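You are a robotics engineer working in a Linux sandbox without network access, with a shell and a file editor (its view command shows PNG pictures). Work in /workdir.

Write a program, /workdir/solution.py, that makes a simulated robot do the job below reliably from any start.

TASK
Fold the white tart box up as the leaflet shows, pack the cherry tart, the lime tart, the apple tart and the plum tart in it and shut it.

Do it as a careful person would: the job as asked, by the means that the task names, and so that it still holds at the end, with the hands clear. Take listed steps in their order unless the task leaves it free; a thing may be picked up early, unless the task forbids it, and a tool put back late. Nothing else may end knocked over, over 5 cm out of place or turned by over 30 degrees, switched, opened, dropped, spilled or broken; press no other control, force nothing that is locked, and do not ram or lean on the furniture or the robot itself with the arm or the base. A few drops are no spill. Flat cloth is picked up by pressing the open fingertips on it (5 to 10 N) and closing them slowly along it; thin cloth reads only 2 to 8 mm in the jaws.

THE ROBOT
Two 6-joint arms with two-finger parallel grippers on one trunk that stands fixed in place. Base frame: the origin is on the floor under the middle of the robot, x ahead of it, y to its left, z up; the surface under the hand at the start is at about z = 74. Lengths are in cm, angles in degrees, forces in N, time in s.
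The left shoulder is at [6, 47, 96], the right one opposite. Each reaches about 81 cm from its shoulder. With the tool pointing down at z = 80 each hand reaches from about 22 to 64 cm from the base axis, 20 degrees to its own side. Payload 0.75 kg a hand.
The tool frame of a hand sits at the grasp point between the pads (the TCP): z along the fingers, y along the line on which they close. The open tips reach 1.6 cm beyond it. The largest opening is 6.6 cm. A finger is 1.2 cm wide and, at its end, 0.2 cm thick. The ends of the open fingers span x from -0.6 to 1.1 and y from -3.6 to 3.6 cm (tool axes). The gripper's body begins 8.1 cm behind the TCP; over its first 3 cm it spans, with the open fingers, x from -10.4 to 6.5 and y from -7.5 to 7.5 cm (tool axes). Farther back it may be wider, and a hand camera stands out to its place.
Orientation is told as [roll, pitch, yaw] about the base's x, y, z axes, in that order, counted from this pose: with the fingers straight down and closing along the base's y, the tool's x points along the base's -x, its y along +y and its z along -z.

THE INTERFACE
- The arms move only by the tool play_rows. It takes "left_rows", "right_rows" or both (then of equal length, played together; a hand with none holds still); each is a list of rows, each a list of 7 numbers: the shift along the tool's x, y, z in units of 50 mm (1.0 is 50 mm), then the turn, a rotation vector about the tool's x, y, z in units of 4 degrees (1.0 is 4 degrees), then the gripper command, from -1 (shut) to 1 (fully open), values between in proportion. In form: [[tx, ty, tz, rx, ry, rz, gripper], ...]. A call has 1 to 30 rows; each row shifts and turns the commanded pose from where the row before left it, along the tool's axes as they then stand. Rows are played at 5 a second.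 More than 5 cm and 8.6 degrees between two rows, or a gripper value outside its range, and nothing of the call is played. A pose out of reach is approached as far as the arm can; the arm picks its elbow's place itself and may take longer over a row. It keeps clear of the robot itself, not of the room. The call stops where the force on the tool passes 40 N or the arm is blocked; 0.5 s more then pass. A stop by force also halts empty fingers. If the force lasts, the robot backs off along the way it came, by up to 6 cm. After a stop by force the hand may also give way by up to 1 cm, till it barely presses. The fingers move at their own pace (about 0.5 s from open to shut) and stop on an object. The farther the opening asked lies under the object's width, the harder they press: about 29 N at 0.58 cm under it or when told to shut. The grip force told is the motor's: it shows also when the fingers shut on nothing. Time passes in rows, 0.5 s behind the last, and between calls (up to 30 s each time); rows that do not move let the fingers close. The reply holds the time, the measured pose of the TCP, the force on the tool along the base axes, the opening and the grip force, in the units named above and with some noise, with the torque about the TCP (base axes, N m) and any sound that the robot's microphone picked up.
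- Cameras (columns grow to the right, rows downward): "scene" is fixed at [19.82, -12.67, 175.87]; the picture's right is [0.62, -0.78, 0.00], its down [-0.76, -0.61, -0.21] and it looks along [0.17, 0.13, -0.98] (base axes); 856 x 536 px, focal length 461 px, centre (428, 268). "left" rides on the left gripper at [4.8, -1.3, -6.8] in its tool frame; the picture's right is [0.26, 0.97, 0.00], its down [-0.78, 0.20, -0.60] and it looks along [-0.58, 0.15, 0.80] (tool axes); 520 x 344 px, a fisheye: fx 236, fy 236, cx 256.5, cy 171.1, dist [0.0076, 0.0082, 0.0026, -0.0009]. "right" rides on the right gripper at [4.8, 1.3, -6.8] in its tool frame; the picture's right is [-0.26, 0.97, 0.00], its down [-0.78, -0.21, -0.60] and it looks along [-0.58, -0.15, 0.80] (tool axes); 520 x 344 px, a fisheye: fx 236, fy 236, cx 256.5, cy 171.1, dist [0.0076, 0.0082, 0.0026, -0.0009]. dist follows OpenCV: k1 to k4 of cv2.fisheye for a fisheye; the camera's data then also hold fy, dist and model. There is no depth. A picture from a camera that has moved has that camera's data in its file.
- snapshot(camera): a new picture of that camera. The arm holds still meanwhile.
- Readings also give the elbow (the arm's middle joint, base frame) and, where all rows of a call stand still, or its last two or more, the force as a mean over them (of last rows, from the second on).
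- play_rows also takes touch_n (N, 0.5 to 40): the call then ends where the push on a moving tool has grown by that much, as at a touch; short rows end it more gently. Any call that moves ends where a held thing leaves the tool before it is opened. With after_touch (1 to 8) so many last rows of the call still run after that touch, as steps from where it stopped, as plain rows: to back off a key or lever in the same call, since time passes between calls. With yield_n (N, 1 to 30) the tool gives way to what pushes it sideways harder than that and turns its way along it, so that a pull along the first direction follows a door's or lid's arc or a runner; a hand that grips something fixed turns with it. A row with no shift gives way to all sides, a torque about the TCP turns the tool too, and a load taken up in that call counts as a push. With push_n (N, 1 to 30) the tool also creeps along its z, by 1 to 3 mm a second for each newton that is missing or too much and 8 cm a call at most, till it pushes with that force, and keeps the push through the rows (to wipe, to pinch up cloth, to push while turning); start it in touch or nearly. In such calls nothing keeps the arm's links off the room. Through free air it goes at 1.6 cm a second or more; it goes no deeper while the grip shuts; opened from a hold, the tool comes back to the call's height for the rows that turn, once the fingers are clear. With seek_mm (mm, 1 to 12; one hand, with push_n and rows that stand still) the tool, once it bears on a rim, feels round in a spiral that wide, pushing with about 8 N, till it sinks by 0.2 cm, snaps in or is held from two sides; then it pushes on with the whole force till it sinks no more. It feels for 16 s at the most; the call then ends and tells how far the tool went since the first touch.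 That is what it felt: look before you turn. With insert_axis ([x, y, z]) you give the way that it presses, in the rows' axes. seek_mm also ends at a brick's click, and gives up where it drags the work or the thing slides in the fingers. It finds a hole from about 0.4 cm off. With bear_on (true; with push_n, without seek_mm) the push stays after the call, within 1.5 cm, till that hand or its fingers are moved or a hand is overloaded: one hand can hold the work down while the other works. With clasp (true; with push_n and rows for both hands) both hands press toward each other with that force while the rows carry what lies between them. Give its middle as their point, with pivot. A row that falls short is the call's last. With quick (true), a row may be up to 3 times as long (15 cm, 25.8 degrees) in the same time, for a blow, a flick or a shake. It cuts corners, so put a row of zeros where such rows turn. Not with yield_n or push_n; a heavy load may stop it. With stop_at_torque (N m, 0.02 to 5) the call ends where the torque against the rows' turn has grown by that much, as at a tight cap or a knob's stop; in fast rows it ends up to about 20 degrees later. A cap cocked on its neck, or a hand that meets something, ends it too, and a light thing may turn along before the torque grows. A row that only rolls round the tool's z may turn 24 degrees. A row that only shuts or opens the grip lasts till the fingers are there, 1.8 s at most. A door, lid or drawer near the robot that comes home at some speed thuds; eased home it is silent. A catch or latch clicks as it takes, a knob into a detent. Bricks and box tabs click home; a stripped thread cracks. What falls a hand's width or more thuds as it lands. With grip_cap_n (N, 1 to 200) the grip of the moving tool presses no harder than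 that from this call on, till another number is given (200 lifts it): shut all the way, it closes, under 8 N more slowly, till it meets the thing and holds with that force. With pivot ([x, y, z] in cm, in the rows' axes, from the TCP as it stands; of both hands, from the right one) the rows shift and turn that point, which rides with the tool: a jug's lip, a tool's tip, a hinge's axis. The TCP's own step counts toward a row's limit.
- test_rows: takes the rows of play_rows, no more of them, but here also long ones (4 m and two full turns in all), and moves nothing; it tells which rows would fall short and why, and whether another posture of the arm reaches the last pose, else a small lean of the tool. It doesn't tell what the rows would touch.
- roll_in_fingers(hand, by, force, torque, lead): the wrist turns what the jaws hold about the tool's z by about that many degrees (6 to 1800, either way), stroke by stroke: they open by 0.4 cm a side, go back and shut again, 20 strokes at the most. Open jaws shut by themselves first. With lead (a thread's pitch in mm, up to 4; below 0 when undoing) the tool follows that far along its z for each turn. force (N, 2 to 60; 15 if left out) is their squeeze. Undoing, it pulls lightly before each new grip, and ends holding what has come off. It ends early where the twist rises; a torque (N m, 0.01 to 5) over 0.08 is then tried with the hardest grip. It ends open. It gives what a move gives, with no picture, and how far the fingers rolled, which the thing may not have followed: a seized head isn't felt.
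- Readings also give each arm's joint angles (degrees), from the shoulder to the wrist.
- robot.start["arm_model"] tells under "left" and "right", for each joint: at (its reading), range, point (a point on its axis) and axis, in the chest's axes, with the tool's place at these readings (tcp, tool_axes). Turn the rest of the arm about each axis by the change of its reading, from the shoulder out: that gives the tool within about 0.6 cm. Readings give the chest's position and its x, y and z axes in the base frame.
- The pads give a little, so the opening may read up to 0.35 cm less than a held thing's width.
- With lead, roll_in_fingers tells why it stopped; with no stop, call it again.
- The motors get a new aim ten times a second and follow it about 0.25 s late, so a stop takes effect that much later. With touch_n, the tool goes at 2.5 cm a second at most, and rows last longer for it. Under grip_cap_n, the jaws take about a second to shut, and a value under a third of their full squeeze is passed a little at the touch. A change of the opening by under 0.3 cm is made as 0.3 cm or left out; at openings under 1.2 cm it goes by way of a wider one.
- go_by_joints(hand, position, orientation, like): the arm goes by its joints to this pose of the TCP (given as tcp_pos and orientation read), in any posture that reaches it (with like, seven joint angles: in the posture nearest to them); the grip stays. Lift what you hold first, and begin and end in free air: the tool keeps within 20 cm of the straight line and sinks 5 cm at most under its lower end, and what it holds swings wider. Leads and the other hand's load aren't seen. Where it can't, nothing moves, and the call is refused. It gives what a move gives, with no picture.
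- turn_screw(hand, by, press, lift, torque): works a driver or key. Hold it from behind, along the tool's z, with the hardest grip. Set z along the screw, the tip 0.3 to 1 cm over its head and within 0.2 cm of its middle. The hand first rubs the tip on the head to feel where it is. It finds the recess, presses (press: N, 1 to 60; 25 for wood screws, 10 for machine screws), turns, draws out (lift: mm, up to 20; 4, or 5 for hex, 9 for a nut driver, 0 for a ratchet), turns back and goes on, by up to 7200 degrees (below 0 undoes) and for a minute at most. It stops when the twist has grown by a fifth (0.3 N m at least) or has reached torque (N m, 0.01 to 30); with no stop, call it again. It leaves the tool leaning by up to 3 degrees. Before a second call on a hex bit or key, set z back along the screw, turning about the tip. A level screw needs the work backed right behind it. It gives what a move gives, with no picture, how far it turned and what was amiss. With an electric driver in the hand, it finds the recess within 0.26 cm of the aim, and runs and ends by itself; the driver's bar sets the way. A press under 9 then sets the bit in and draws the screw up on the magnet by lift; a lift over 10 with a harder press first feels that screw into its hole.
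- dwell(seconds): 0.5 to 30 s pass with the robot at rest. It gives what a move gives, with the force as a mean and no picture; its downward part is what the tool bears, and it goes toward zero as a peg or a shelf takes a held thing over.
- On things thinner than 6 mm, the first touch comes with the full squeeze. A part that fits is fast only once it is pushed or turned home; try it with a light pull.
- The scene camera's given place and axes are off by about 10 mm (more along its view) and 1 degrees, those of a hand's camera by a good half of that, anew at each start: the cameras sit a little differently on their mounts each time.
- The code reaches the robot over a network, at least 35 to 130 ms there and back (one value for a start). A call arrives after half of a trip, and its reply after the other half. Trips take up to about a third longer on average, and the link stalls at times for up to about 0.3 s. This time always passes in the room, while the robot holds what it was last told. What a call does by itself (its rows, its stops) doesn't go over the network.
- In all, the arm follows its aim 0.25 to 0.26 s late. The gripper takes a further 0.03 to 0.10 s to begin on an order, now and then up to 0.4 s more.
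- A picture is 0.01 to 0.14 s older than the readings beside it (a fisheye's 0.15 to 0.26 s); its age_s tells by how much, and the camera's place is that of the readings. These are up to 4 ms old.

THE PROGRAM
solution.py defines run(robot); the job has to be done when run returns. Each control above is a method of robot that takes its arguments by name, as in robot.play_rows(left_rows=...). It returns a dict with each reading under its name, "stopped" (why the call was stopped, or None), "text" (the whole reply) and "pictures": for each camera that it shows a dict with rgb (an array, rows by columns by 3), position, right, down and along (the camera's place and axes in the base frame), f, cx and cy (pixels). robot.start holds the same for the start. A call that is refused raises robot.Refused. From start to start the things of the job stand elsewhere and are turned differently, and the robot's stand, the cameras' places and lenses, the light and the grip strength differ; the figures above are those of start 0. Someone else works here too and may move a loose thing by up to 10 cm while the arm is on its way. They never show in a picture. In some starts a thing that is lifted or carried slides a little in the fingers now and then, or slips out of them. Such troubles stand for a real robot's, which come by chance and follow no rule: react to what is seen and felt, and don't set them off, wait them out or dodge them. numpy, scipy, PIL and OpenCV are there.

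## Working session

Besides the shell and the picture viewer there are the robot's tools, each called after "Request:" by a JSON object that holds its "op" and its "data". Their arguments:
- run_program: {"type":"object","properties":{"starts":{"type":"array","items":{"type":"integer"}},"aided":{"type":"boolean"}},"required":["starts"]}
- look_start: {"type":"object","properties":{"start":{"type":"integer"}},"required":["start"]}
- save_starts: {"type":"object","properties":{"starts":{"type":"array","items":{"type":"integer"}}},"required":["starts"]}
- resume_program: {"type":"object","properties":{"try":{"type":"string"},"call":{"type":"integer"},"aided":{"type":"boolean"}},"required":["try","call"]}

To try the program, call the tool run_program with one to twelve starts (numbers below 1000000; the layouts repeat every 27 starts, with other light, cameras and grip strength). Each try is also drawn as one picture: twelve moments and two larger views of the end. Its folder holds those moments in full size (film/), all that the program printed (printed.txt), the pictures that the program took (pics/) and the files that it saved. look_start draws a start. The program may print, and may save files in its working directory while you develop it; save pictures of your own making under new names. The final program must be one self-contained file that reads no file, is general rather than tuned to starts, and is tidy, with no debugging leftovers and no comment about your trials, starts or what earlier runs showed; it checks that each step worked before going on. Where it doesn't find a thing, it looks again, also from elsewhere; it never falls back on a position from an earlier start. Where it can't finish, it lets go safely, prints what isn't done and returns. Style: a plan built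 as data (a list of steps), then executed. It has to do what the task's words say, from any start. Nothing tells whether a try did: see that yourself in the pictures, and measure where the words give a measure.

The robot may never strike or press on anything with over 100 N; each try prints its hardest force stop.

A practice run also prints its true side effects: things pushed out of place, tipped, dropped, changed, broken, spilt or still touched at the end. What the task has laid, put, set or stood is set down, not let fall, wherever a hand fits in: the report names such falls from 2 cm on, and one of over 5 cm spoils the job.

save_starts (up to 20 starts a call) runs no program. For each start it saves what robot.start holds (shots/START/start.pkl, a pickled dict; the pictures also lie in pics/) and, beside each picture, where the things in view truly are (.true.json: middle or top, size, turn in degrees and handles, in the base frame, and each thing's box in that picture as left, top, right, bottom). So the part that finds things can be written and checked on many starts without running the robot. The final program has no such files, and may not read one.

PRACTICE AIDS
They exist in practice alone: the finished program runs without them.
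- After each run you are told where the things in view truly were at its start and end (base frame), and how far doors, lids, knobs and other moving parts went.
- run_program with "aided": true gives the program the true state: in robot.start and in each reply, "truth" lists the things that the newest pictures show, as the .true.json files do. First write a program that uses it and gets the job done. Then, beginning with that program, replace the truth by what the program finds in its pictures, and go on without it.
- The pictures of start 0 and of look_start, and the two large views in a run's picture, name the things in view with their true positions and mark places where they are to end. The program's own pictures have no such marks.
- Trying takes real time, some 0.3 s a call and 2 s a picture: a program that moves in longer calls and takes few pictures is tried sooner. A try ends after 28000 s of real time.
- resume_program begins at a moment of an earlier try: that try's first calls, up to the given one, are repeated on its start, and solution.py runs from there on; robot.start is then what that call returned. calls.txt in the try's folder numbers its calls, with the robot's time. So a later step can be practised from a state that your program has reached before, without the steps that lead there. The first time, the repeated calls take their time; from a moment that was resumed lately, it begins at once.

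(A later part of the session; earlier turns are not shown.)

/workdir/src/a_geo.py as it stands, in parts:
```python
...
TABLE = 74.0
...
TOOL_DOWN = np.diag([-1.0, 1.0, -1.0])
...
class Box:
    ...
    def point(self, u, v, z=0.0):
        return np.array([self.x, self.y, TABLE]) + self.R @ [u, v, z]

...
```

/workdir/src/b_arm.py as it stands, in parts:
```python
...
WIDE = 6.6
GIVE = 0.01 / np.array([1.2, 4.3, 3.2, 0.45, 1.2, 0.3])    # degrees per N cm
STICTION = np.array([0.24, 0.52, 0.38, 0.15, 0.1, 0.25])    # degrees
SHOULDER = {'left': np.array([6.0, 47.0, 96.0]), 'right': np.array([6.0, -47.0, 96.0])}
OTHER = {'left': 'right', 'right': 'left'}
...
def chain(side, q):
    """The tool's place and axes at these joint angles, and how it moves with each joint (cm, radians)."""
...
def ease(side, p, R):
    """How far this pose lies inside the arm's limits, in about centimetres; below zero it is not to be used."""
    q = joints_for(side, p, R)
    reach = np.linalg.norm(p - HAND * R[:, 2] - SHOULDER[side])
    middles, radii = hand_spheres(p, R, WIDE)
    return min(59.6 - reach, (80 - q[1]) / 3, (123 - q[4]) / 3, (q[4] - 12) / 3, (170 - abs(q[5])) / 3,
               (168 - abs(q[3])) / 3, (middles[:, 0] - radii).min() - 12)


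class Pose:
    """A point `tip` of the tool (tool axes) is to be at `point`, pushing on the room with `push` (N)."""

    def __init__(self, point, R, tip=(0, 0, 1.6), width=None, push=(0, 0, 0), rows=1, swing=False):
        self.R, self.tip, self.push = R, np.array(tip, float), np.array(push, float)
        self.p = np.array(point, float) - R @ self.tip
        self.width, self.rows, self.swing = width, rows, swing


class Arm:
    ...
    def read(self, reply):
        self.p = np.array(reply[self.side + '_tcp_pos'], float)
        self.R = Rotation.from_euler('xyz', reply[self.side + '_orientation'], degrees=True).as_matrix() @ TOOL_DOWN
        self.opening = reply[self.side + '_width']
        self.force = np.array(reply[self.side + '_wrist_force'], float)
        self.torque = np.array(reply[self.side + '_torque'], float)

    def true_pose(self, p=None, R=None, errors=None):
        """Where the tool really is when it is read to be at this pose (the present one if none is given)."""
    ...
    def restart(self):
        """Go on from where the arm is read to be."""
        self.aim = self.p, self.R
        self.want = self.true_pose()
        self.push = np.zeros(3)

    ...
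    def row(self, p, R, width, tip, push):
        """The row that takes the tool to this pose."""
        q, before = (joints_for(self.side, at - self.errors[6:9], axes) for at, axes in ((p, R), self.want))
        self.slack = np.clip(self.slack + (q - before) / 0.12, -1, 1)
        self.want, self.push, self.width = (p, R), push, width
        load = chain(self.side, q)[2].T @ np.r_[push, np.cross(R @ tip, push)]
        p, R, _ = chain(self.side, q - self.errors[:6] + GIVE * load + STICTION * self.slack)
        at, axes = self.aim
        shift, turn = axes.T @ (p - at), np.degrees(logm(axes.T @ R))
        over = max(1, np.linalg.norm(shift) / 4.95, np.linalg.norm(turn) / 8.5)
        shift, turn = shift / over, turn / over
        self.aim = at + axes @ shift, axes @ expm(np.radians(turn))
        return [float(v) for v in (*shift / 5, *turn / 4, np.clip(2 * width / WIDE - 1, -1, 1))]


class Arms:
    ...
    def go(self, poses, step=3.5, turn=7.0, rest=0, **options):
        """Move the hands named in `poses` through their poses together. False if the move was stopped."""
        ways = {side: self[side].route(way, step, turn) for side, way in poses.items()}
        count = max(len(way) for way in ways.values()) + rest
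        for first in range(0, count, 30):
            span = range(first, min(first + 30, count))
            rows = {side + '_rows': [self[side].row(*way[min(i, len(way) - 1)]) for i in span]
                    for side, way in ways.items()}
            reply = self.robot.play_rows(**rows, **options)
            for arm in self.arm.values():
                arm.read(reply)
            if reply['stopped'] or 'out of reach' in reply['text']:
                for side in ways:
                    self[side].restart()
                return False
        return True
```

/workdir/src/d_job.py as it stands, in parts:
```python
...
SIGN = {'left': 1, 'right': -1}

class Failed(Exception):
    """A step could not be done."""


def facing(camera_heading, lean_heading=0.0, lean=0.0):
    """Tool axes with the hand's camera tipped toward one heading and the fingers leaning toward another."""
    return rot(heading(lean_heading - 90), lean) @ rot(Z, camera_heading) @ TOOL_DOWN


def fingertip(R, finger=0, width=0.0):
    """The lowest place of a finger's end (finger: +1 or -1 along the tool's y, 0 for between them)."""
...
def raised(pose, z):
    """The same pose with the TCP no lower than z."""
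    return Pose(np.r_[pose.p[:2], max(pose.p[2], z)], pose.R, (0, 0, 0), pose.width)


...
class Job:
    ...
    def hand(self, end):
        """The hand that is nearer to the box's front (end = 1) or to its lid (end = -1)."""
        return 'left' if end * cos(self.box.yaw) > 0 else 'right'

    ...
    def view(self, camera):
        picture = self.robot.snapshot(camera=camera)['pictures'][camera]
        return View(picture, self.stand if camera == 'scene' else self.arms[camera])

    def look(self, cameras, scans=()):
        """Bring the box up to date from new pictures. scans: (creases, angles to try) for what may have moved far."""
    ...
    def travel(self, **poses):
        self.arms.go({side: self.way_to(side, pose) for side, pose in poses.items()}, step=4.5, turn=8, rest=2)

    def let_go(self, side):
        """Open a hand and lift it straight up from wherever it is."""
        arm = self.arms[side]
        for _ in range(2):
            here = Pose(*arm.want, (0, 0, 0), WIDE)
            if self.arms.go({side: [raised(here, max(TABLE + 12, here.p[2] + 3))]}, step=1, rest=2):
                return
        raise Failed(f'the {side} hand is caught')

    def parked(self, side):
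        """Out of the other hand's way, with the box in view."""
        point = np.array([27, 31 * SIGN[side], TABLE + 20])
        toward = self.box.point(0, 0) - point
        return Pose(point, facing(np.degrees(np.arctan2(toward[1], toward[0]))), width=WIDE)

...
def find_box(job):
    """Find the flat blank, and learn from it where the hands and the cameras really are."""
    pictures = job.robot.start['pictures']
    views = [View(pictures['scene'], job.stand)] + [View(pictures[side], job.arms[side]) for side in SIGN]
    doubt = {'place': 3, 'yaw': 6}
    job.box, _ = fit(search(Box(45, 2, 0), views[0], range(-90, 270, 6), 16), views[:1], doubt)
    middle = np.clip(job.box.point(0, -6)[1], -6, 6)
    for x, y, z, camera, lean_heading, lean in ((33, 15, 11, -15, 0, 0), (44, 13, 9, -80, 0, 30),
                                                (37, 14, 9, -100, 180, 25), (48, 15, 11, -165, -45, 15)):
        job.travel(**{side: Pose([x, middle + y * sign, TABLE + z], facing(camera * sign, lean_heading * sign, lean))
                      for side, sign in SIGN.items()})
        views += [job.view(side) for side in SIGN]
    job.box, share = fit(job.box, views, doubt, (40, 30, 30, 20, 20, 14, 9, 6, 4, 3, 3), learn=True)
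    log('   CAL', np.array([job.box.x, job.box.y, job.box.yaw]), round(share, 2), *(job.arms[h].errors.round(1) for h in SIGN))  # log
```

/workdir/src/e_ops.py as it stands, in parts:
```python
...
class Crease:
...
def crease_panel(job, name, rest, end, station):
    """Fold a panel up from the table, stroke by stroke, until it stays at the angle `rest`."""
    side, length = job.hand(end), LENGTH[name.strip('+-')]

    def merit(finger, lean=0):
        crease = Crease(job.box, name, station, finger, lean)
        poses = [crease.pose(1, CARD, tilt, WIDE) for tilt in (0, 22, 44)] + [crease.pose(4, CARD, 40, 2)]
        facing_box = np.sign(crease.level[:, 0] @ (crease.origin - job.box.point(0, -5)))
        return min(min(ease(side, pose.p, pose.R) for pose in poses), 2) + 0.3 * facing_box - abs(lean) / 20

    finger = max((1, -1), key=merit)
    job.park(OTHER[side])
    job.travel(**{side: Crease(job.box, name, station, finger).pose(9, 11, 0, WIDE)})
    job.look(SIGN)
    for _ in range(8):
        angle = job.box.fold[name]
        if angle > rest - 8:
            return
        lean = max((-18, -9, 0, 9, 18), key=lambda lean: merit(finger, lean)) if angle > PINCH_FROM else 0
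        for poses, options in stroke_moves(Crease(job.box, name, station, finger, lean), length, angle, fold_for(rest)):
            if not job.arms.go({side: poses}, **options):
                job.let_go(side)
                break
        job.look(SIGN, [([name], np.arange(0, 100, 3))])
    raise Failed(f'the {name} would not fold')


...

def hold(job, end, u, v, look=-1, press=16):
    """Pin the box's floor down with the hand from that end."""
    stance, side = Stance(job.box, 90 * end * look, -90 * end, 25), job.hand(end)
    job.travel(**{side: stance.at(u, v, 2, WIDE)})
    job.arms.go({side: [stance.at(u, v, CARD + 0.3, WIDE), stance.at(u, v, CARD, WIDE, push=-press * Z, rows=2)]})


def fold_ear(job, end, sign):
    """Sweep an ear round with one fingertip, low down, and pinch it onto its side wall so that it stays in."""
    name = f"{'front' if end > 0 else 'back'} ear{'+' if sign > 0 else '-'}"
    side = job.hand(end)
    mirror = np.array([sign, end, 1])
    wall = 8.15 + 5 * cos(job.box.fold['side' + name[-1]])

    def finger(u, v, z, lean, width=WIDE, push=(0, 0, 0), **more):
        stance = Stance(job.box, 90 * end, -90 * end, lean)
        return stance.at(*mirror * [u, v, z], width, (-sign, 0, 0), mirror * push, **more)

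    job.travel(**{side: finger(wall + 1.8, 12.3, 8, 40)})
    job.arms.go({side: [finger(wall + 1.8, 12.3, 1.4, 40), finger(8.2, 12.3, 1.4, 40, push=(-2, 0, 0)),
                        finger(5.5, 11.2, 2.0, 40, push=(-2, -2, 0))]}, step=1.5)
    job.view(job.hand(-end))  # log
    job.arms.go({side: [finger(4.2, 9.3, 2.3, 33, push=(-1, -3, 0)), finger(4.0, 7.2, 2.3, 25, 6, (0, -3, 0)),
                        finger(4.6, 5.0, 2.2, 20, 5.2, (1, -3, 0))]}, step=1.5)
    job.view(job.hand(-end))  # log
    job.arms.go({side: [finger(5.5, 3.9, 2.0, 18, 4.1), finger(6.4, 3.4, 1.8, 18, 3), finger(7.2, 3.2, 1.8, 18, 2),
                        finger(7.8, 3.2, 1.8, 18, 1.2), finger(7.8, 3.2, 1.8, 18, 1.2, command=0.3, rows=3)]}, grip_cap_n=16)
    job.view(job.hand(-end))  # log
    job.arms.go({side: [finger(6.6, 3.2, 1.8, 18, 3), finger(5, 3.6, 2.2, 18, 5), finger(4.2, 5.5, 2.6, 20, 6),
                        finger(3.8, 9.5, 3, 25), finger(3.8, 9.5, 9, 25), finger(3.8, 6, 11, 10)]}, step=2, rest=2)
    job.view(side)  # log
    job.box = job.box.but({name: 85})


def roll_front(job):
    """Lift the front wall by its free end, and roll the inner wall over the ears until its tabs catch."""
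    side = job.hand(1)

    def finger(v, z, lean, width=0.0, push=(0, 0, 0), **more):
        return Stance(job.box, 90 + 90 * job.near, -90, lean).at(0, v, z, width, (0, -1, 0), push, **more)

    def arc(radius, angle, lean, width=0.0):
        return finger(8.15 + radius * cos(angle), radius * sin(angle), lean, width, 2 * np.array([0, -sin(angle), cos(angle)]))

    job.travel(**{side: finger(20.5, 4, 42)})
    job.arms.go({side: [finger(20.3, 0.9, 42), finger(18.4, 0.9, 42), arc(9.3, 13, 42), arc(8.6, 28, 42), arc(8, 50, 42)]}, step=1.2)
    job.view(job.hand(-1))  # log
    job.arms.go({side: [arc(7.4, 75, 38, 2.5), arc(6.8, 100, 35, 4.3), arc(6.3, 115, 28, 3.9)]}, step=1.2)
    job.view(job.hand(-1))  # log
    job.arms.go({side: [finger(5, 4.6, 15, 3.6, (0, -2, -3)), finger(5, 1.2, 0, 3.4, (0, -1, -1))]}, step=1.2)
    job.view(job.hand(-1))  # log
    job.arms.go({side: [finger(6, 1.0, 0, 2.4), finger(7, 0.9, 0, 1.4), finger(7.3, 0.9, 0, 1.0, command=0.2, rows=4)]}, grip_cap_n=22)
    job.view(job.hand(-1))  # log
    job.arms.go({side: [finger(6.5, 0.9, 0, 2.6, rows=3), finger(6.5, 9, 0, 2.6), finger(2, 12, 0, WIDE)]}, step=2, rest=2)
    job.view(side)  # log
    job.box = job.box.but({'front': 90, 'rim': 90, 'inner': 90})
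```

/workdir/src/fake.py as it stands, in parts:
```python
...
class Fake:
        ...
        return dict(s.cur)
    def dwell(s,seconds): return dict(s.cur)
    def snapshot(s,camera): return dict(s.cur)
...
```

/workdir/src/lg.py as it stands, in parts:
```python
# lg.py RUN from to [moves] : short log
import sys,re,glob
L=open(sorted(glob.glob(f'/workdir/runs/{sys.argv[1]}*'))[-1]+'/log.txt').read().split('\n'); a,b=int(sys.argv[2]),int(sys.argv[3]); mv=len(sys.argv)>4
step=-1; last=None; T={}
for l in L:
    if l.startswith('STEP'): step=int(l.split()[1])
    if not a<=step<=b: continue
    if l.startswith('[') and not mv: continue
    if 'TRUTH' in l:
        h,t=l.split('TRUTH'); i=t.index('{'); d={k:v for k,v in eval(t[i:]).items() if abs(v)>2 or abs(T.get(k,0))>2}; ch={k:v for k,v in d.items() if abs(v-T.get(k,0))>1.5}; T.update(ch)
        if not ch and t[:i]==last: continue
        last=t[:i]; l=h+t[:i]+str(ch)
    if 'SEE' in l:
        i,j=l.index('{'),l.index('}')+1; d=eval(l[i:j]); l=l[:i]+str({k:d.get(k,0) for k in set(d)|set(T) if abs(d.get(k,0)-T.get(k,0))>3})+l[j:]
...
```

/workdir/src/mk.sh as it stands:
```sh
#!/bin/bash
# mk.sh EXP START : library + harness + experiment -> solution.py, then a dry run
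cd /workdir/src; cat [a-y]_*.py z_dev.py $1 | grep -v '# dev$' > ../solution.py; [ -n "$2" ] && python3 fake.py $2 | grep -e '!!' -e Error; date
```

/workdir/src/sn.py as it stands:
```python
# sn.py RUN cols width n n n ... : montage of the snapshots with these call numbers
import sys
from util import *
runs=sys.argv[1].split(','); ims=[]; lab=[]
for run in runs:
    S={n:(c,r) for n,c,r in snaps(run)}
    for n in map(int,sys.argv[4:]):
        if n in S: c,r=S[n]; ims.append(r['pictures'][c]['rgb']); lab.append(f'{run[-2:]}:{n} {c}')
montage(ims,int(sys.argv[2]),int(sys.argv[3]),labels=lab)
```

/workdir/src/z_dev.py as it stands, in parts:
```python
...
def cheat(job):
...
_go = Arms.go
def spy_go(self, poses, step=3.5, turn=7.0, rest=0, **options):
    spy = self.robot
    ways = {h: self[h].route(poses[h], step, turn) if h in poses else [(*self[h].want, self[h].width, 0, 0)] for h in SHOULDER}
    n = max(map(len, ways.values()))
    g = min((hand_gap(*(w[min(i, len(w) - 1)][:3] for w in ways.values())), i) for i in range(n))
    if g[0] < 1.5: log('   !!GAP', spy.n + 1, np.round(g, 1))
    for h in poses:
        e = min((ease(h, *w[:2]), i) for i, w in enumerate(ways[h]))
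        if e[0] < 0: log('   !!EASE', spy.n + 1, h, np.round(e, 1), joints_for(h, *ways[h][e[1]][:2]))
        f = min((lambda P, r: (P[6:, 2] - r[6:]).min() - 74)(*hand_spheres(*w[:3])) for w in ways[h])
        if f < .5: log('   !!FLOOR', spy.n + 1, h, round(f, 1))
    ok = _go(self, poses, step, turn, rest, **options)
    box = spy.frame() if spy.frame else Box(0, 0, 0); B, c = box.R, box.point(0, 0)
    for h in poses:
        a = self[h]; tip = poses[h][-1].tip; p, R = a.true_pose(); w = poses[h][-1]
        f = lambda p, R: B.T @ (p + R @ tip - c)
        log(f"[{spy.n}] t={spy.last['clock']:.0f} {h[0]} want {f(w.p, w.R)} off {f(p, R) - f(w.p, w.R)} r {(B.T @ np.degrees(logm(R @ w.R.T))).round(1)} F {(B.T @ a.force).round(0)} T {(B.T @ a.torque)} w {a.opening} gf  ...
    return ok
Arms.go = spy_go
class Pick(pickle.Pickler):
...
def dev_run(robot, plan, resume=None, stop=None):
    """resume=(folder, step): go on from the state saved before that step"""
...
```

```bash
cd /workdir/src && python3 - <<'E'
import re
s=open('b_arm.py').read()
s=s.replace("""STICTION = np.array([0.24, 0.52, 0.38, 0.15, 0.1, 0.25])    # degrees
""","""STICTION = np.array([0.22, 0.58, 0.46, 0.11, 0.1, 0.32])    # degrees
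SAG = np.array([0, 0.0233, 0.022, 0.16, 0.13, 0])    # degrees per cm that the hand's weight hangs out
""")
s=s.replace("""    return min(59.6 - reach, (80 - q[1]) / 3, (123 - q[4]) / 3, (q[4] - 12) / 3, (170 - abs(q[5])) / 3,
               (168 - abs(q[3])) / 3, (middles[:, 0] - radii).min() - 12)
""","""    off_body = (np.maximum(middles[:, 0] - 17.5, middles[:, 2] - 84) - radii).min()
    return min(59.6 - reach, (80 - q[1]) / 3, (123 - q[4]) / 3, (q[4] - 12) / 3, (170 - abs(q[5])) / 3,
               (168 - abs(q[3])) / 3, off_body)
""")
s=s.replace("""        self.torque = np.array(reply[self.side + '_torque'], float)
""","""        self.torque = np.array(reply[self.side + '_torque'], float)
        self.joints = reply[self.side + '_joint angles']
""")
s=s.replace("""        load = chain(self.side, q)[2].T @ np.r_[push, np.cross(R @ tip, push)]
        p, R, _ = chain(self.side, q - self.errors[:6] + GIVE * load + STICTION * self.slack)
""","""        levers = chain(self.side, q)[2].T
        give = GIVE * (levers @ np.r_[push, np.cross(R @ tip, push)])
        sag = SAG * (levers @ np.r_[-Z, np.cross(17 * R[:, 2], Z)])
        p, R, _ = chain(self.side, q - self.errors[:6] + give - sag + STICTION * self.slack)
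""")
s=s.replace('''class Pose:
''','''class Failed(Exception):
    """A step did not do what it should."""


class Stopped(Failed):
    """A move was stopped before its end."""


class Pose:
''')
s=s.replace('''together. False if the move was stopped."""''','''together."""''')
s=s.replace("""                for side in ways:
                    self[side].restart()
                return False
        return True
""","""                for arm in self.arm.values():
                    arm.restart()
                raise Stopped(reply['stopped'] or 'a pose is out of reach')

    def anchor(self, side):
        \"\"\"Tell an arm in free air its pose outright, so that the rows after it start from a known command.\"\"\"
        arm = self[side]
        p, R = arm.aim
        orientation = Rotation.from_matrix(R @ TOOL_DOWN).as_euler('xyz', degrees=True)
        arm.read(self.robot.go_by_joints(hand=side, position=p.tolist(), orientation=orientation.tolist(),
                                         like=arm.joints))
""")
open('b_arm.py','w').write(s)
s=open('d_job.py').read()
s=s.replace('''class Failed(Exception):
    """A step could not be done."""


''','')
a=s.index("    def let_go"); b=s.index("    def parked")
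s=s[:a]+'''    def let_go(self):
        """Open both hands, lift them from wherever they are, and take up their commands anew."""
        for side, arm in self.arms.arm.items():
            for _ in range(3):
                here = Pose(*arm.want, (0, 0, 0), min(arm.opening + 1.2, WIDE))
                try:
                    self.arms.go({side: [here, raised(here, max(TABLE + 13, here.p[2] + 2))]}, step=1, rest=2)
                    self.arms.anchor(side)
                    break
                except (Stopped, self.robot.Refused):
                    arm.restart()

'''+s[b:]
s=s.replace("""    middle = np.clip(job.box.point(0, -6)[1], -6, 6)
""","""    middle = np.clip(job.box.point(0, -6)[1], -6, 6)
    for side in SIGN:
        job.arms.anchor(side)
""")
open('d_job.py','w').write(s)
s=open('e_ops.py').read()
s=s.replace("""            if not job.arms.go({side: poses}, **options):
                job.let_go(side)
                break
""","""            job.arms.go({side: poses}, **options)
""")
s=s.replace("def hold(job, end, u, v, look=-1, press=16):","def hold(job, end, u, v, look=-1, press=10):")
a=s.index("    job.travel(**{side: finger(wall + 1.8, 12.3, 8, 40)})"); b=s.index("def roll_front")
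s=s[:a]+'''    job.travel(**{side: finger(wall + 1.6, 12.3, 8, 40, 0.6)})
    job.arms.go({side: [finger(wall + 1.6, 12.3, 1.4, 40, 0.6), finger(8.2, 12.3, 1.4, 40, 1.5), finger(5.3, 11.0, 1.9, 40),
                        finger(4.2, 9.3, 2.3, 33), finger(4.0, 7.2, 2.3, 25, 6, (0, -1, 0)),
                        finger(4.6, 5.0, 2.2, 20, 5.2, (0, -1, 0))]}, step=1.5)
    job.view(job.hand(-end))  # log
    job.arms.go({side: [finger(5.5, 3.9, 2.0, 18, 4.1), finger(6.4, 3.4, 1.8, 18, 3), finger(7.2, 3.2, 1.8, 18, 2),
                        finger(7.8, 3.2, 1.8, 18, 1.2), finger(7.8, 3.2, 1.8, 18, 1.2, command=0.3, rows=3)]}, grip_cap_n=16)
    job.view(job.hand(-end))  # log
    job.arms.go({side: [finger(6.6, 3.2, 1.8, 18, 3), finger(5, 3.6, 2.2, 18, 5), finger(4.2, 5.5, 2.6, 20, 6),
                        finger(3.6, 8.5, 3, 25), finger(3.0, 10, 3.5, 25), finger(3.0, 10, 9, 25), finger(3.8, 6, 11, 10)]}, step=2, rest=2)
    job.look(SIGN, [([name], np.arange(0, 100, 4))])


'''+s[b:]
open('e_ops.py','w').write(s)
s=open('z_dev.py').read()
s=s.replace("""    ok = _go(self, poses, step, turn, rest, **options)
""","""    ok = None
    try: _go(self, poses, step, turn, rest, **options)
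    except Stopped as e: ok = e
""").replace("    return ok\nArms.go","    if ok: raise ok\nArms.go")
open('z_dev.py','w').write(s)
s=open('fake.py').read()
s=s.replace("    def dwell(","    def go_by_joints(s,hand,position,orientation,like):\n        s.cur[hand+'_tcp_pos'],s.cur[hand+'_orientation']=position,orientation; s.cur['clock']+=2; return dict(s.cur)\n    def dwell(")
open('fake.py','w').write(s)
E
cat > x3.py <<'E'
def park(job, end): job.park(job.hand(end))
def peek(job): cheat(job); job.look(SIGN); job.view('scene')
PLAN = [(find_box,), (drag_box, 38.3, 3), (crease_panel, 'side+', 76, 1, 6.5), (drag_box, 39.7, 2.5), (crease_panel, 'side-', 76, 1, 5),
        (park, 1), (hold, -1, 0, -4), (fold_ear, 1, 1), (fold_ear, 1, -1), (park, -1), (park, 1), (hold, 1, 0, 4), (fold_ear, -1, 1), (fold_ear, -1, -1), (park, 1), (peek,),
        (crease_panel, 'inner', 24, 1, -2), (park, 1), (hold, -1, 0, -5, 1), (roll_front,), (park, 1), (park, -1), (peek,)]
def run(robot): dev_run(robot, PLAN)
E
./mk.sh x3.py 19
```

```text
   !!GAP 84 [1.4 4. ]
!! sim time 210.60000000000005
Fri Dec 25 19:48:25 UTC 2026
```

Request:
{"op": "run_program", "data": {"starts": [16,19], "aided": true}}

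```text
start 16: the program ran to its end; ended at 279 s after 145 calls; force stops 1, the hardest at 44 N; side effects: tart box is still touched; tart box inner is still touched; tart box right back ear is still touched; tart box left back ear is still touched; picture: runs/033_start16/film.png
truly, at the start (base frame, cm): white tart box middle [48.7, 0.1, 74.1], turned -170.0 degrees; cherry tart middle [42.4, 27.7, 74.9], turned 16.0 degrees; white tart box inside top [48.7, -0.1, 74.3], turned -170.0 degrees; lime tart middle [43.8, -39.7, 74.9], turned 109.0 degrees; apple tart middle [60.5, 24.3, 74.9], turned 118.0 degrees; plum tart middle [54.1, -40.0, 74.9], turned -162.0 degrees; white tart box right front ear middle [36.3, 8.8, 74.1], turned to -0.0 degrees (shut 90.0, open 0.0); white tart box inner wall middle [45.8, 16.3, 74.1], turned to -0.0 degrees (shut 90.0, open 0.0); white tart box wall top middle [46.3, 13.5, 74.1], turned to -0.0 degrees (shut 90.0, open 0.0); white tart box front wall middle [46.8, 10.7, 74.1], turned to -0.0 degrees (shut 90.0, open 0.0); white tart box right side middle [38.1, -1.7, 74.1], turned to -0.0 degrees (shut 90.0, open 0.0); white tart box right back ear middle [39.9, -12.3, 74.1], turned to 0.0 degrees (shut 90.0, open 0.0); white tart box right lid wing middle [42.8, -22.5, 74.1], turned to 0.0 degrees (shut 90.0, open 0.0); white tart box back wall middle [50.5, -10.5, 74.1], turned to -0.0 degrees (shut 90.0, open 0.0); white tart box left front ear middle [57.4, 12.5, 74.1], turned to -0.0 degrees (shut 90.0, open 0.0); white tart box lid middle [52.2, -20.5, 74.1], turned to 0.0 degrees (shut 90.0, open 0.0)
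truly, at the end (base frame, cm): white tart box middle [41.1, 1.1, 74.1], turned -174.0 degrees; cherry tart middle [42.4, 27.7, 74.9], turned 16.0 degrees; white tart box inside top [41.2, 0.9, 74.3], turned -174.0 degrees; lime tart middle [43.8, -39.7, 74.9], turned 109.0 degrees; apple tart middle [60.5, 24.3, 74.9], turned 118.0 degrees; plum tart middle [54.1, -40.0, 74.9], turned -162.0 degrees; white tart box inner wall middle [40.7, 5.8, 80.3], turned to 56.9 degrees (shut 90.0, open 0.0); white tart box wall top middle [40.4, 8.4, 79.5], turned to 14.9 degrees (shut 90.0, open 0.0); white tart box front wall middle [40.4, 8.9, 76.7], turned to 97.8 degrees (shut 90.0, open 0.0); white tart box back wall middle [42.2, -9.6, 74.2], turned to 0.1 degrees (shut 90.0, open 0.0); white tart box right back ear middle [34.9, -9.6, 77.2], turned to 40.3 degrees (shut 90.0, open 0.0); white tart box right front ear middle [33.9, 6.7, 77.4], turned to 121.6 degrees (shut 90.0, open 0.0); white tart box left front ear middle [47.0, 8.1, 77.4], turned to 118.8 degrees (shut 90.0, open 0.0); white tart box left back ear middle [48.0, -5.8, 77.4], turned to 96.9 degrees (shut 90.0, open 0.0); white tart box right side middle [32.2, 0.2, 76.6], turned to 70.7 degrees (shut 90.0, open 0.0); white tart box left side middle [50.0, 1.9, 76.6], turned to 72.5 degrees (shut 90.0, open 0.0)
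truly, parts that move: white tart box right front ear turns from 90 (shut) to 0 (open) degrees: -0 at the start, -1.3 to 172 on the way, 121.6 at the end; white tart box inner wall turns from 90 (shut) to 0 (open) degrees: -0 at the start, -0 to 63.3 on the way, 56.9 at the end; white tart box wall top turns from 90 (shut) to 0 (open) degrees: -0 at the start, -0 to 14.9 on the way, 14.9 at the end; white tart box front wall turns from 90 (shut) to 0 (open) degrees: -0 at the start, -0.2 to 97.8 on the way, 97.8 at the end; white tart box right side turns from 90 (shut) to 0 (open) degrees: -0 at the start, -0 to 126.9 on the way, 70.7 at the end; white tart box right back ear turns from 90 (shut) to 0 (open) degrees: 0 at the start, -1.3 to 172 on the way, 40.3 at the end; white tart box right lid wing turns from 90 (shut) to 0 (open) degrees: 0 at the start, 0 to 0.4 on the way, 0.4 at the end; white tart box back wall turns from 90 (shut) to 0 (open) degrees: -0 at the start, -0 to 0.1 on the way, 0.1 at the end
FAILED stopped in row 5 (left hand): the force on the tool passed its limit at 44 N (the readings are from after the stop); the commanded pose is now the measured one

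start 19: the program ran to its end; ended at 109 s after 59 calls; force stops 0; side effects: none; picture: runs/033_start19/film.png
truly, at the start (base frame, cm): white tart box middle [46.2, 0.7, 74.1], turned 179.0 degrees; cherry tart middle [32.0, 30.9, 74.9], turned 63.0 degrees; white tart box inside top [46.2, 0.5, 74.3], turned 179.0 degrees; lime tart middle [30.0, -32.7, 74.9], turned 111.0 degrees; apple tart middle [50.0, 27.5, 74.9], turned 12.0 degrees; plum tart middle [62.6, -31.4, 74.9], turned 45.0 degrees; white tart box right back ear middle [35.3, -9.8, 74.1], turned to 0.0 degrees (shut 90.0, open 0.0); white tart box right front ear middle [35.7, 11.7, 74.1], turned to -0.0 degrees (shut 90.0, open 0.0); white tart box right lid wing middle [36.1, -20.4, 74.1], turned to 0.0 degrees (shut 90.0, open 0.0); white tart box back wall middle [46.0, -10.0, 74.1], turned to -0.0 degrees (shut 90.0, open 0.0); white tart box right side middle [35.5, 0.9, 74.1], turned to -0.0 degrees (shut 90.0, open 0.0); white tart box lid middle [45.7, -20.2, 74.1], turned to 0.0 degrees (shut 90.0, open 0.0); white tart box inner wall middle [46.6, 17.1, 74.1], turned to 0.0 degrees (shut 90.0, open 0.0); white tart box wall top middle [46.5, 14.3, 74.1], turned to -0.0 degrees (shut 90.0, open 0.0); white tart box front wall middle [46.4, 11.4, 74.1], turned to -0.0 degrees (shut 90.0, open 0.0); white tart box lid flap middle [45.5, -30.0, 74.1], turned to 0.0 degrees (shut 90.0, open 0.0)
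truly, at the end (base frame, cm): white tart box middle [39.1, 2.0, 74.2], turned -177.0 degrees; cherry tart middle [32.0, 30.9, 74.9], turned 63.0 degrees; white tart box inside top [39.1, 1.8, 74.3], turned -177.0 degrees; lime tart middle [30.0, -32.7, 74.9], turned 111.0 degrees; apple tart middle [50.0, 27.5, 74.9], turned 12.0 degrees; plum tart middle [62.6, -31.4, 74.9], turned 45.0 degrees; white tart box front wall middle [38.5, 12.7, 74.2], turned to 0.0 degrees (shut 90.0, open 0.0); white tart box wall top middle [38.4, 15.6, 74.2], turned to 0.6 degrees (shut 90.0, open 0.0); white tart box inner wall middle [38.3, 18.4, 74.2], turned to -0.0 degrees (shut 90.0, open 0.0); white tart box lid middle [40.1, -18.9, 74.1], turned to 0.0 degrees (shut 90.0, open 0.0); white tart box right lid wing middle [30.4, -19.7, 74.2], turned to 0.2 degrees (shut 90.0, open 0.0); white tart box left front ear middle [47.5, 13.1, 76.6], turned to -0.0 degrees (shut 90.0, open 0.0); white tart box back wall middle [39.6, -8.8, 74.2], turned to -0.0 degrees (shut 90.0, open 0.0); white tart box right front ear middle [27.9, 12.2, 74.2], turned to 0.3 degrees (shut 90.0, open 0.0); white tart box right back ear middle [28.9, -9.2, 74.2], turned to 0.1 degrees (shut 90.0, open 0.0); white tart box left back ear middle [48.6, -8.3, 76.5], turned to -0.9 degrees (shut 90.0, open 0.0)
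truly, parts that move: white tart box right back ear turns from 90 (shut) to 0 (open) degrees: 0 at the start, 0 to 0.1 on the way, 0.1 at the end; white tart box right front ear turns from 90 (shut) to 0 (open) degrees: -0 at the start, -0 to 0.4 on the way, 0.3 at the end; white tart box right lid wing turns from 90 (shut) to 0 (open) degrees: 0 at the start, 0 to 0.2 on the way, 0.2 at the end; white tart box back wall turns from 90 (shut) to 0 (open) degrees: -0 at the start, -0 to -0 on the way, -0 at the end; white tart box right side turns from 90 (shut) to 0 (open) degrees: -0 at the start, -0 to 0.2 on the way, 0.2 at the end; white tart box lid turns from 90 (shut) to 0 (open) degrees: 0 at the start, 0 to 0 on the way, 0 at the end; white tart box inner wall turns from 90 (shut) to 0 (open) degrees: 0 at the start, 0 to 0 on the way, -0 at the end; white tart box wall top turns from 90 (shut) to 0 (open) degrees: -0 at the start, -0 to 0.6 on the way, 0.6 at the end
FAILED the blank would not slide into reach
```

```bash
cd /workdir/src; python3 lg.py 033_start16 7 21 1; echo; python3 lg.py 033_start19 3 3 1
```

```text
STEP 7 after call 77 t=146 fold_ear [1, 1]
[78] t=152 l [11.48 13.29 9.26] off [0.31 0 0.29] r [-0.3 -0.1 0.4] F [-2 1 1] w 1.13 gf 0.1
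[79] t=155 l [4.6 5 2.2] off [0.02 -0.2 0.3] r [-0.8 -0.2 0.2] F [-7 6 1] w 5.2 gf 0.0
 [80] right ([40.9, 1.8, 74.1], 2.0, 0) {side+: 72.9, side-: 72.6, front ear+: 134.2}
[81] t=158 l [7.8 3.2 1.8] off [-0.01 0 0.29] r [0.1 0 -0.1] F [-6 5 5] w 1.07 gf 15.5
 [82] right ([41.0, 1.8, 74.1], 1.0, 0) {side+: 82.9, front ear+: 172.0}
[83] t=162 l [3.8 6 11] off [0.14 0.01 0.19] r [-0.2 -0.3 -0.1] F [-8 7 -1] w 6.57 gf 0.2
 [84] left ([41.0, 1.8, 74.1], 1.0, 0) {side+: 70.5, front ear+: 72.8}
 SEE [41.17 1.89 1.99] {} 0.74
STEP 8 after call 85 t=162 fold_ear [1, -1]
[86] t=165 l [-11.45 12.3 8] off [0.03 0.01 -0.14] r [0.1 -0 -0.2] F [1 -1 3] w 0.57 gf 0.0
[87] t=169 l [-4.6 5 2.2] off [0.21 -0.07 0.16] r [-0.5 -0 0] F [-3 6 2] w 5.18 gf 0.0
 [88] right ([41.1, 1.9, 74.1], 1.0, 0) {front ear-: 131.7}
[89] t=172 l [-7.8 3.2 1.8] off [0.26 0.05 0] r [-0.1 -0.3 0.4] F [4 -3 -0] w 1.04 gf 16.9
 [90] right ([41.1, 1.9, 74.1], 1.0, 0) {side-: 82.9, front ear-: 172.0}
[91] t=176 l [-3.8 6 11] off [0.14 0.15 0.15] r [-0.3 -0.3 0.1] F [-4 6 1] w 6.6 gf 0.3
 [92] left ([41.1, 1.9, 74.1], 1.0, 0) {side-: 69.4, front ear-: 92.2}
 SEE [41.13 2.01 1.85] {} 0.69
STEP 9 after call 93 t=176 park [-1]
[94] t=179 r [-15.18 -32.54 21.6] off [-0.03 -0.1 0.12] r [-0 -0.3 -0.1] F [3 3 -0] w 6.6 gf 0.0
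STEP 10 after call 94 t=179 park [1]
[95] t=184 l [-13.19 29.43 21.6] off [0.19 0.1 0.21] r [-0.5 -0.5 -0.3] F [3 -4 1] w 6.6 gf 0.1
STEP 11 after call 95 t=184 hold [1, 0, 4]
[96] t=187 l [-0 4 2] off [-0.08 0.33 -0.23] r [0.1 0.2 0] F [-3 3 2] w 6.6 gf 0.0
[97] t=188 l [-0 4 0.3] off [0.18 0.35 0.03] r [0.2 0 -0.1] F [-0 1 14] w 6.58 gf 0.0
STEP 12 after call 97 t=188 fold_ear [-1, 1]
[98] t=193 r [11.68 -13.29 9.26] off [0.07 0.08 0.23] r [0.1 -0.3 0.1] F [-7 -3 2] w 0.52 gf 0.1
[99] t=197 r [4.6 -5 2.2] off [-0.04 0.26 0.25] r [0.7 0.1 -0.1] F [-8 -7 2] w 5.2 gf 0.1
 [100] left ([39.6, 2.0, 74.1], 5.0, 0) {side-: 92.0, front ear-: 86.9, back ear+: 142.2}
[101] t=200 r [7.8 -3.2 1.8] off [-0.1 -0.03 0.38] r [-0.1 0.3 0.2] F [-9 -9 6] w 2.16 gf 14.1
 [102] left ([39.6, 2.0, 74.1], 5.0, 0) {side+: 59.6, back ear+: 172.0}
[103] t=203 r [3.8 -6 11] off [0.05 0.13 0.3] r [0.1 -0.2 0.2] F [-9 -8 -0] w 6.6 gf 0.1
 [104] left ([39.6, 2.0, 74.1], 5.0, 0) {back ear+: 93.8}
 SEE [40.19 2.12 3.94] {front ear-: 92.4, side+: 66.1, side-: 70.6} 0.68
STEP 13 after call 105 t=203 fold_ear [-1, -1]
 !!EASE 106 right [-0.6 1] [42.92 68.11 13.73 7.53 91.54 131.71]
[106] t=207 r [-11.41 -12.3 8] off [-0.03 0.01 -0.12] r [-0.1 0.2 -0.1] F [-0 0 3] w 0.63 gf 0.1
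[107] t=210 r [-4.6 -5 2.2] off [-0.03 0.16 0.2] r [0.5 0.1 -0.2] F [-3 -5 1] w 5.2 gf 0.0
 [108] left ([39.6, 2.0, 74.1], 5.0, 0) {back ear-: 136.0}
[109] t=214 r [-7.8 -3.2 1.8] off [0.17 -0.2 0.02] r [-0.1 -0.1 -0.4] F [5 4 -0] w 0.93 gf 16.5
 [110] left ([39.6, 2.0, 74.1], 5.0, 0) {back ear-: 172.0}
[111] t=217 r [-3.8 -6 11] off [0.04 0.09 0.18] r [0.3 0.1 0.2] F [-4 -4 0] w 6.6 gf 0.1
 [112] left ([39.3, 1.8, 74.1], 3.0, 0) {front ear+: 70.6, back ear-: 83.7}
 SEE [39.42 1.78 3.08] {back ear-: 0, front ear-: 92.7, side+: 62.8, side-: 71.7} 0.6
STEP 14 after call 113 t=217 park [1]
[114] t=221 l [-10.83 29.85 21.6] off [0.21 0.18 0.25] r [-0.4 -0.6 -0.3] F [3 -3 0] w 6.6 gf 0.0
STEP 15 after call 114 t=221 peek []
 [115] left ([39.2, 1.9, 74.2], 3.0, 0) {side-: 73.2, front ear+: 72.7, front ear-: 84.8}
 SEE [39.04 1.84 3.61] {side-: 91.4} 0.65
STEP 16 after call 117 t=221 crease_panel [inner, 24, 1, -2]
[118] t=226 r [-14.08 -32.02 21.6] off [-0.03 -0 0.13] r [0.2 -0.2 0.1] F [4 3 0] w 6.6 gf 0.0
[119] t=229 l [-1.55 8.2 12.6] off [-0.02 0.1 0.15] r [-0.2 -0.3 -0.1] F [-4 7 -0] w 6.6 gf 0.0
 SEE [39.06 1.73 3.7] {side-: 91.4} 0.82
[122] t=232 l [-2 13.69 0.26] off [-0.01 0.37 0.01] r [0.4 0.2 -0.4] F [1 -3 22] w 6.57 gf 0.1
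[123] t=235 l [-2 12.9 0.3] off [0.06 0.07 -0.17] r [-1.2 0.5 0.6] F [-4 11 17] w 4.71 gf 0.1
[124] t=239 l [-2 4.9 11] off [0.15 0.06 0.04] r [-0.2 -0.2 -0.1] F [-3 4 1] w 6.57 gf 0.1
 [125] left ([39.1, 1.8, 74.2], 3.0, 0) {side-: 70.5, front ear-: 92.3}
 SEE [39.02 1.6 3.89] {front ear-: 86.5, side-: 91.5} 0.85
[127] t=241 l [-2 13.69 0.26] off [-0.15 0.3 -0.02] r [0.4 0.1 -0.5] F [1 -3 22] w 6.57 gf 0.0
[128] t=245 l [-2 12.9 0.3] off [-0.05 0.15 0.04] r [-0.5 0.7 0.6] F [-5 11 18] w 5.26 gf 6.4
[129] t=248 l [-2 4.9 11] off [0 0.01 0.16] r [-0.5 -0.3 -0.2] F [-5 7 0] w 6.54 gf 0.1
 [130] left ([39.3, 1.6, 74.2], 4.0, 0) {inner: 13.5, side-: 65.7}
 SEE [39.17 1.41 4.76] {front ear-: 86.7, side-: 91.4} 0.83
[132] t=251 l [-2 13.58 0.26] off [-0.13 0.43 0.01] r [0.4 0.2 -0.4] F [-1 -1 25] w 6.54 gf 0.2
[133] t=254 l [-2 12.79 0.3] off [-0.02 0.25 0.12] r [-0.7 0.4 1] F [-5 13 21] w 5.24 gf 5.5
[134] t=257 l [-2 4.9 11] off [0.18 -0 0.22] r [-0.3 -0.3 -0.2] F [-5 6 0] w 6.6 gf 0.1
 [135] left ([39.4, 1.2, 74.2], 4.0, 0) {inner: 23.9}
 SEE [39.31 1.07 4.81] {front ear-: 86.9, side-: 91.4} 0.84
STEP 17 after call 136 t=257 park [1]
[137] t=261 l [-9.76 30.86 21.6] off [-0 0.03 0.2] r [-0.4 -0.4 -0.3] F [2 -3 -0] w 6.6 gf 0.0
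STEP 18 after call 137 t=261 hold [-1, 0, -5, 1]
[138] t=266 r [-0 -5 2] off [-0.09 0.05 0.22] r [0.1 0.1 0.1] F [0 0 2] w 6.59 gf 0.1
[139] t=268 r [-0 -5 0.3] off [-0.12 0.01 0.18] r [-0.2 -0.3 1] F [-4 -3 18] w 6.51 gf 0.0
STEP 19 after call 139 t=268 roll_front []
[140] t=271 l [-0 20.5 4] off [0.06 0.15 -0.1] r [0.1 -0.2 -0.3] F [-5 2 2] w 0.0 gf 19.4
[141] t=274 l [-0 13.29 6.13] off [0.28 0.24 0.08] r [-0.2 0.2 0.5] F [-1 4 -3] w 0.0 gf 19.8
 [142] right ([41.0, 1.1, 74.1], 5.0, 0) {front: 20.7, rim: 13.9, inner: 53.4, side+: 69.6, back ear+: 95.4, back ear-: 44.9}
[143] t=277 l [-0 5.49 5.71] off [0.46 -0.64 1.45] r [-2.1 -0.7 0.7] F [-4 6 12] w 3.87 gf 0.1
 [144] right ([41.0, 1.1, 74.1], 5.0, 0) {front: 87.9, rim: 10.4, inner: 62.8, front ear+: 101.4, front ear-: 104.4}
 !!GAP 145 [1.4 4]
 !! [stopped in row 5 (left hand): the force on the tool passed its limit at 44 N (the readings are from after the stop); the commanded pose is now the measured one]
[145] t=279 l [0 5 1.2] off [0.66 -1.32 5.36] r [-9.8 -1.2 0.3] F [3 -1 4] w 3.33 gf 0.0
FAILED stopped in row 5 (left hand): the force on the tool passed its limit at 44 N (the readings are from after the stop); the commanded pose is now the measured one


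STEP 3 after call 47 t=86 drag_box [39.7, 2.5]
[48] t=89 l [-3 11 2] off [0.18 0.05 -0.11] r [-0.1 -0.1 0.3] F [1 -1 2] w 3.03 gf 0.1
[48] t=89 r [-3 -19 2] off [-0.06 -0.24 0.08] r [-0 -0 0.3] F [1 -0 2] w 3.0 gf 0.1
[49] t=94 l [1.7 12.38 11] off [0.37 0.1 -0.09] r [0 0.1 -0.1] F [0 1 -4] w 3.03 gf 0.0
[49] t=94 r [-3.22 -17.21 11] off [-0.08 -0.01 -0.02] r [0 -0.1 0.2] F [0 -1 -4] w 3.0 gf 0.0
 [50] left ([38.9, 1.7, 74.2], 4.0, 0) {}
 SEE [39.04 1.93 4.41] {side+: 70.8} 0.91
[52] t=96 l [-3 11 2] off [0.05 -0.03 0.19] r [0 0 0.2] F [1 1 3] w 3.03 gf 0.0
[52] t=96 r [-3 -19 2] off [0.19 -0 0.24] r [-0.3 0 0.2] F [0 2 2] w 3.0 gf 0.0
[53] t=101 l [-1.33 11.77 11] off [0.05 0.27 -0.5] r [-0.1 0.1 -0.2] F [-0 -0 -5] w 3.03 gf 0.2
[53] t=101 r [-3.8 -18.13 11] off [-0.06 0.09 -0.14] r [-0.3 -0.1 0.1] F [1 0 -3] w 3.0 gf 0.1
 [54] left ([39.0, 1.8, 74.2], 4.0, 0) {}
 SEE [39.11 2.05 3.61] {side+: 70.9} 0.92
[56] t=104 l [-3 11 2] off [0.02 0.01 0.16] r [-0.2 -0.1 0.1] F [1 -1 2] w 3.03 gf 0.1
[56] t=104 r [-3 -19 2] off [-0.03 -0.17 0.04] r [0 -0.1 0.2] F [0 1 2] w 3.0 gf 0.1
[57] t=109 l [-1.6 11.62 11] off [0.02 0.27 -0.44] r [0 0.2 -0.4] F [-0 1 -4] w 3.03 gf 0.2
[57] t=109 r [-3.62 -18.32 11] off [0.09 0.23 -0.1] r [-0 -0.1 0.2] F [-0 0 -3] w 3.0 gf 0.1
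 [58] left ([39.1, 2.0, 74.2], 3.0, 0) {}
 SEE [39.21 2.17 2.89] {side+: 70.9} 0.91
FAILED the blank would not slide into reach
```

```bash
cd /workdir/src; python3 sn.py 033_start16 2 600 100 135 142 144; ls ../runs/033_start16/film
```

```text
(1200, 792)
00_0s.png
01_24s.png
02_37s.png
03_59s.png
04_79s.png
05_100s.png
06_113s.png
07_145s.png
08_176s.png
09_210s.png
10_235s.png
11_279s.png
```

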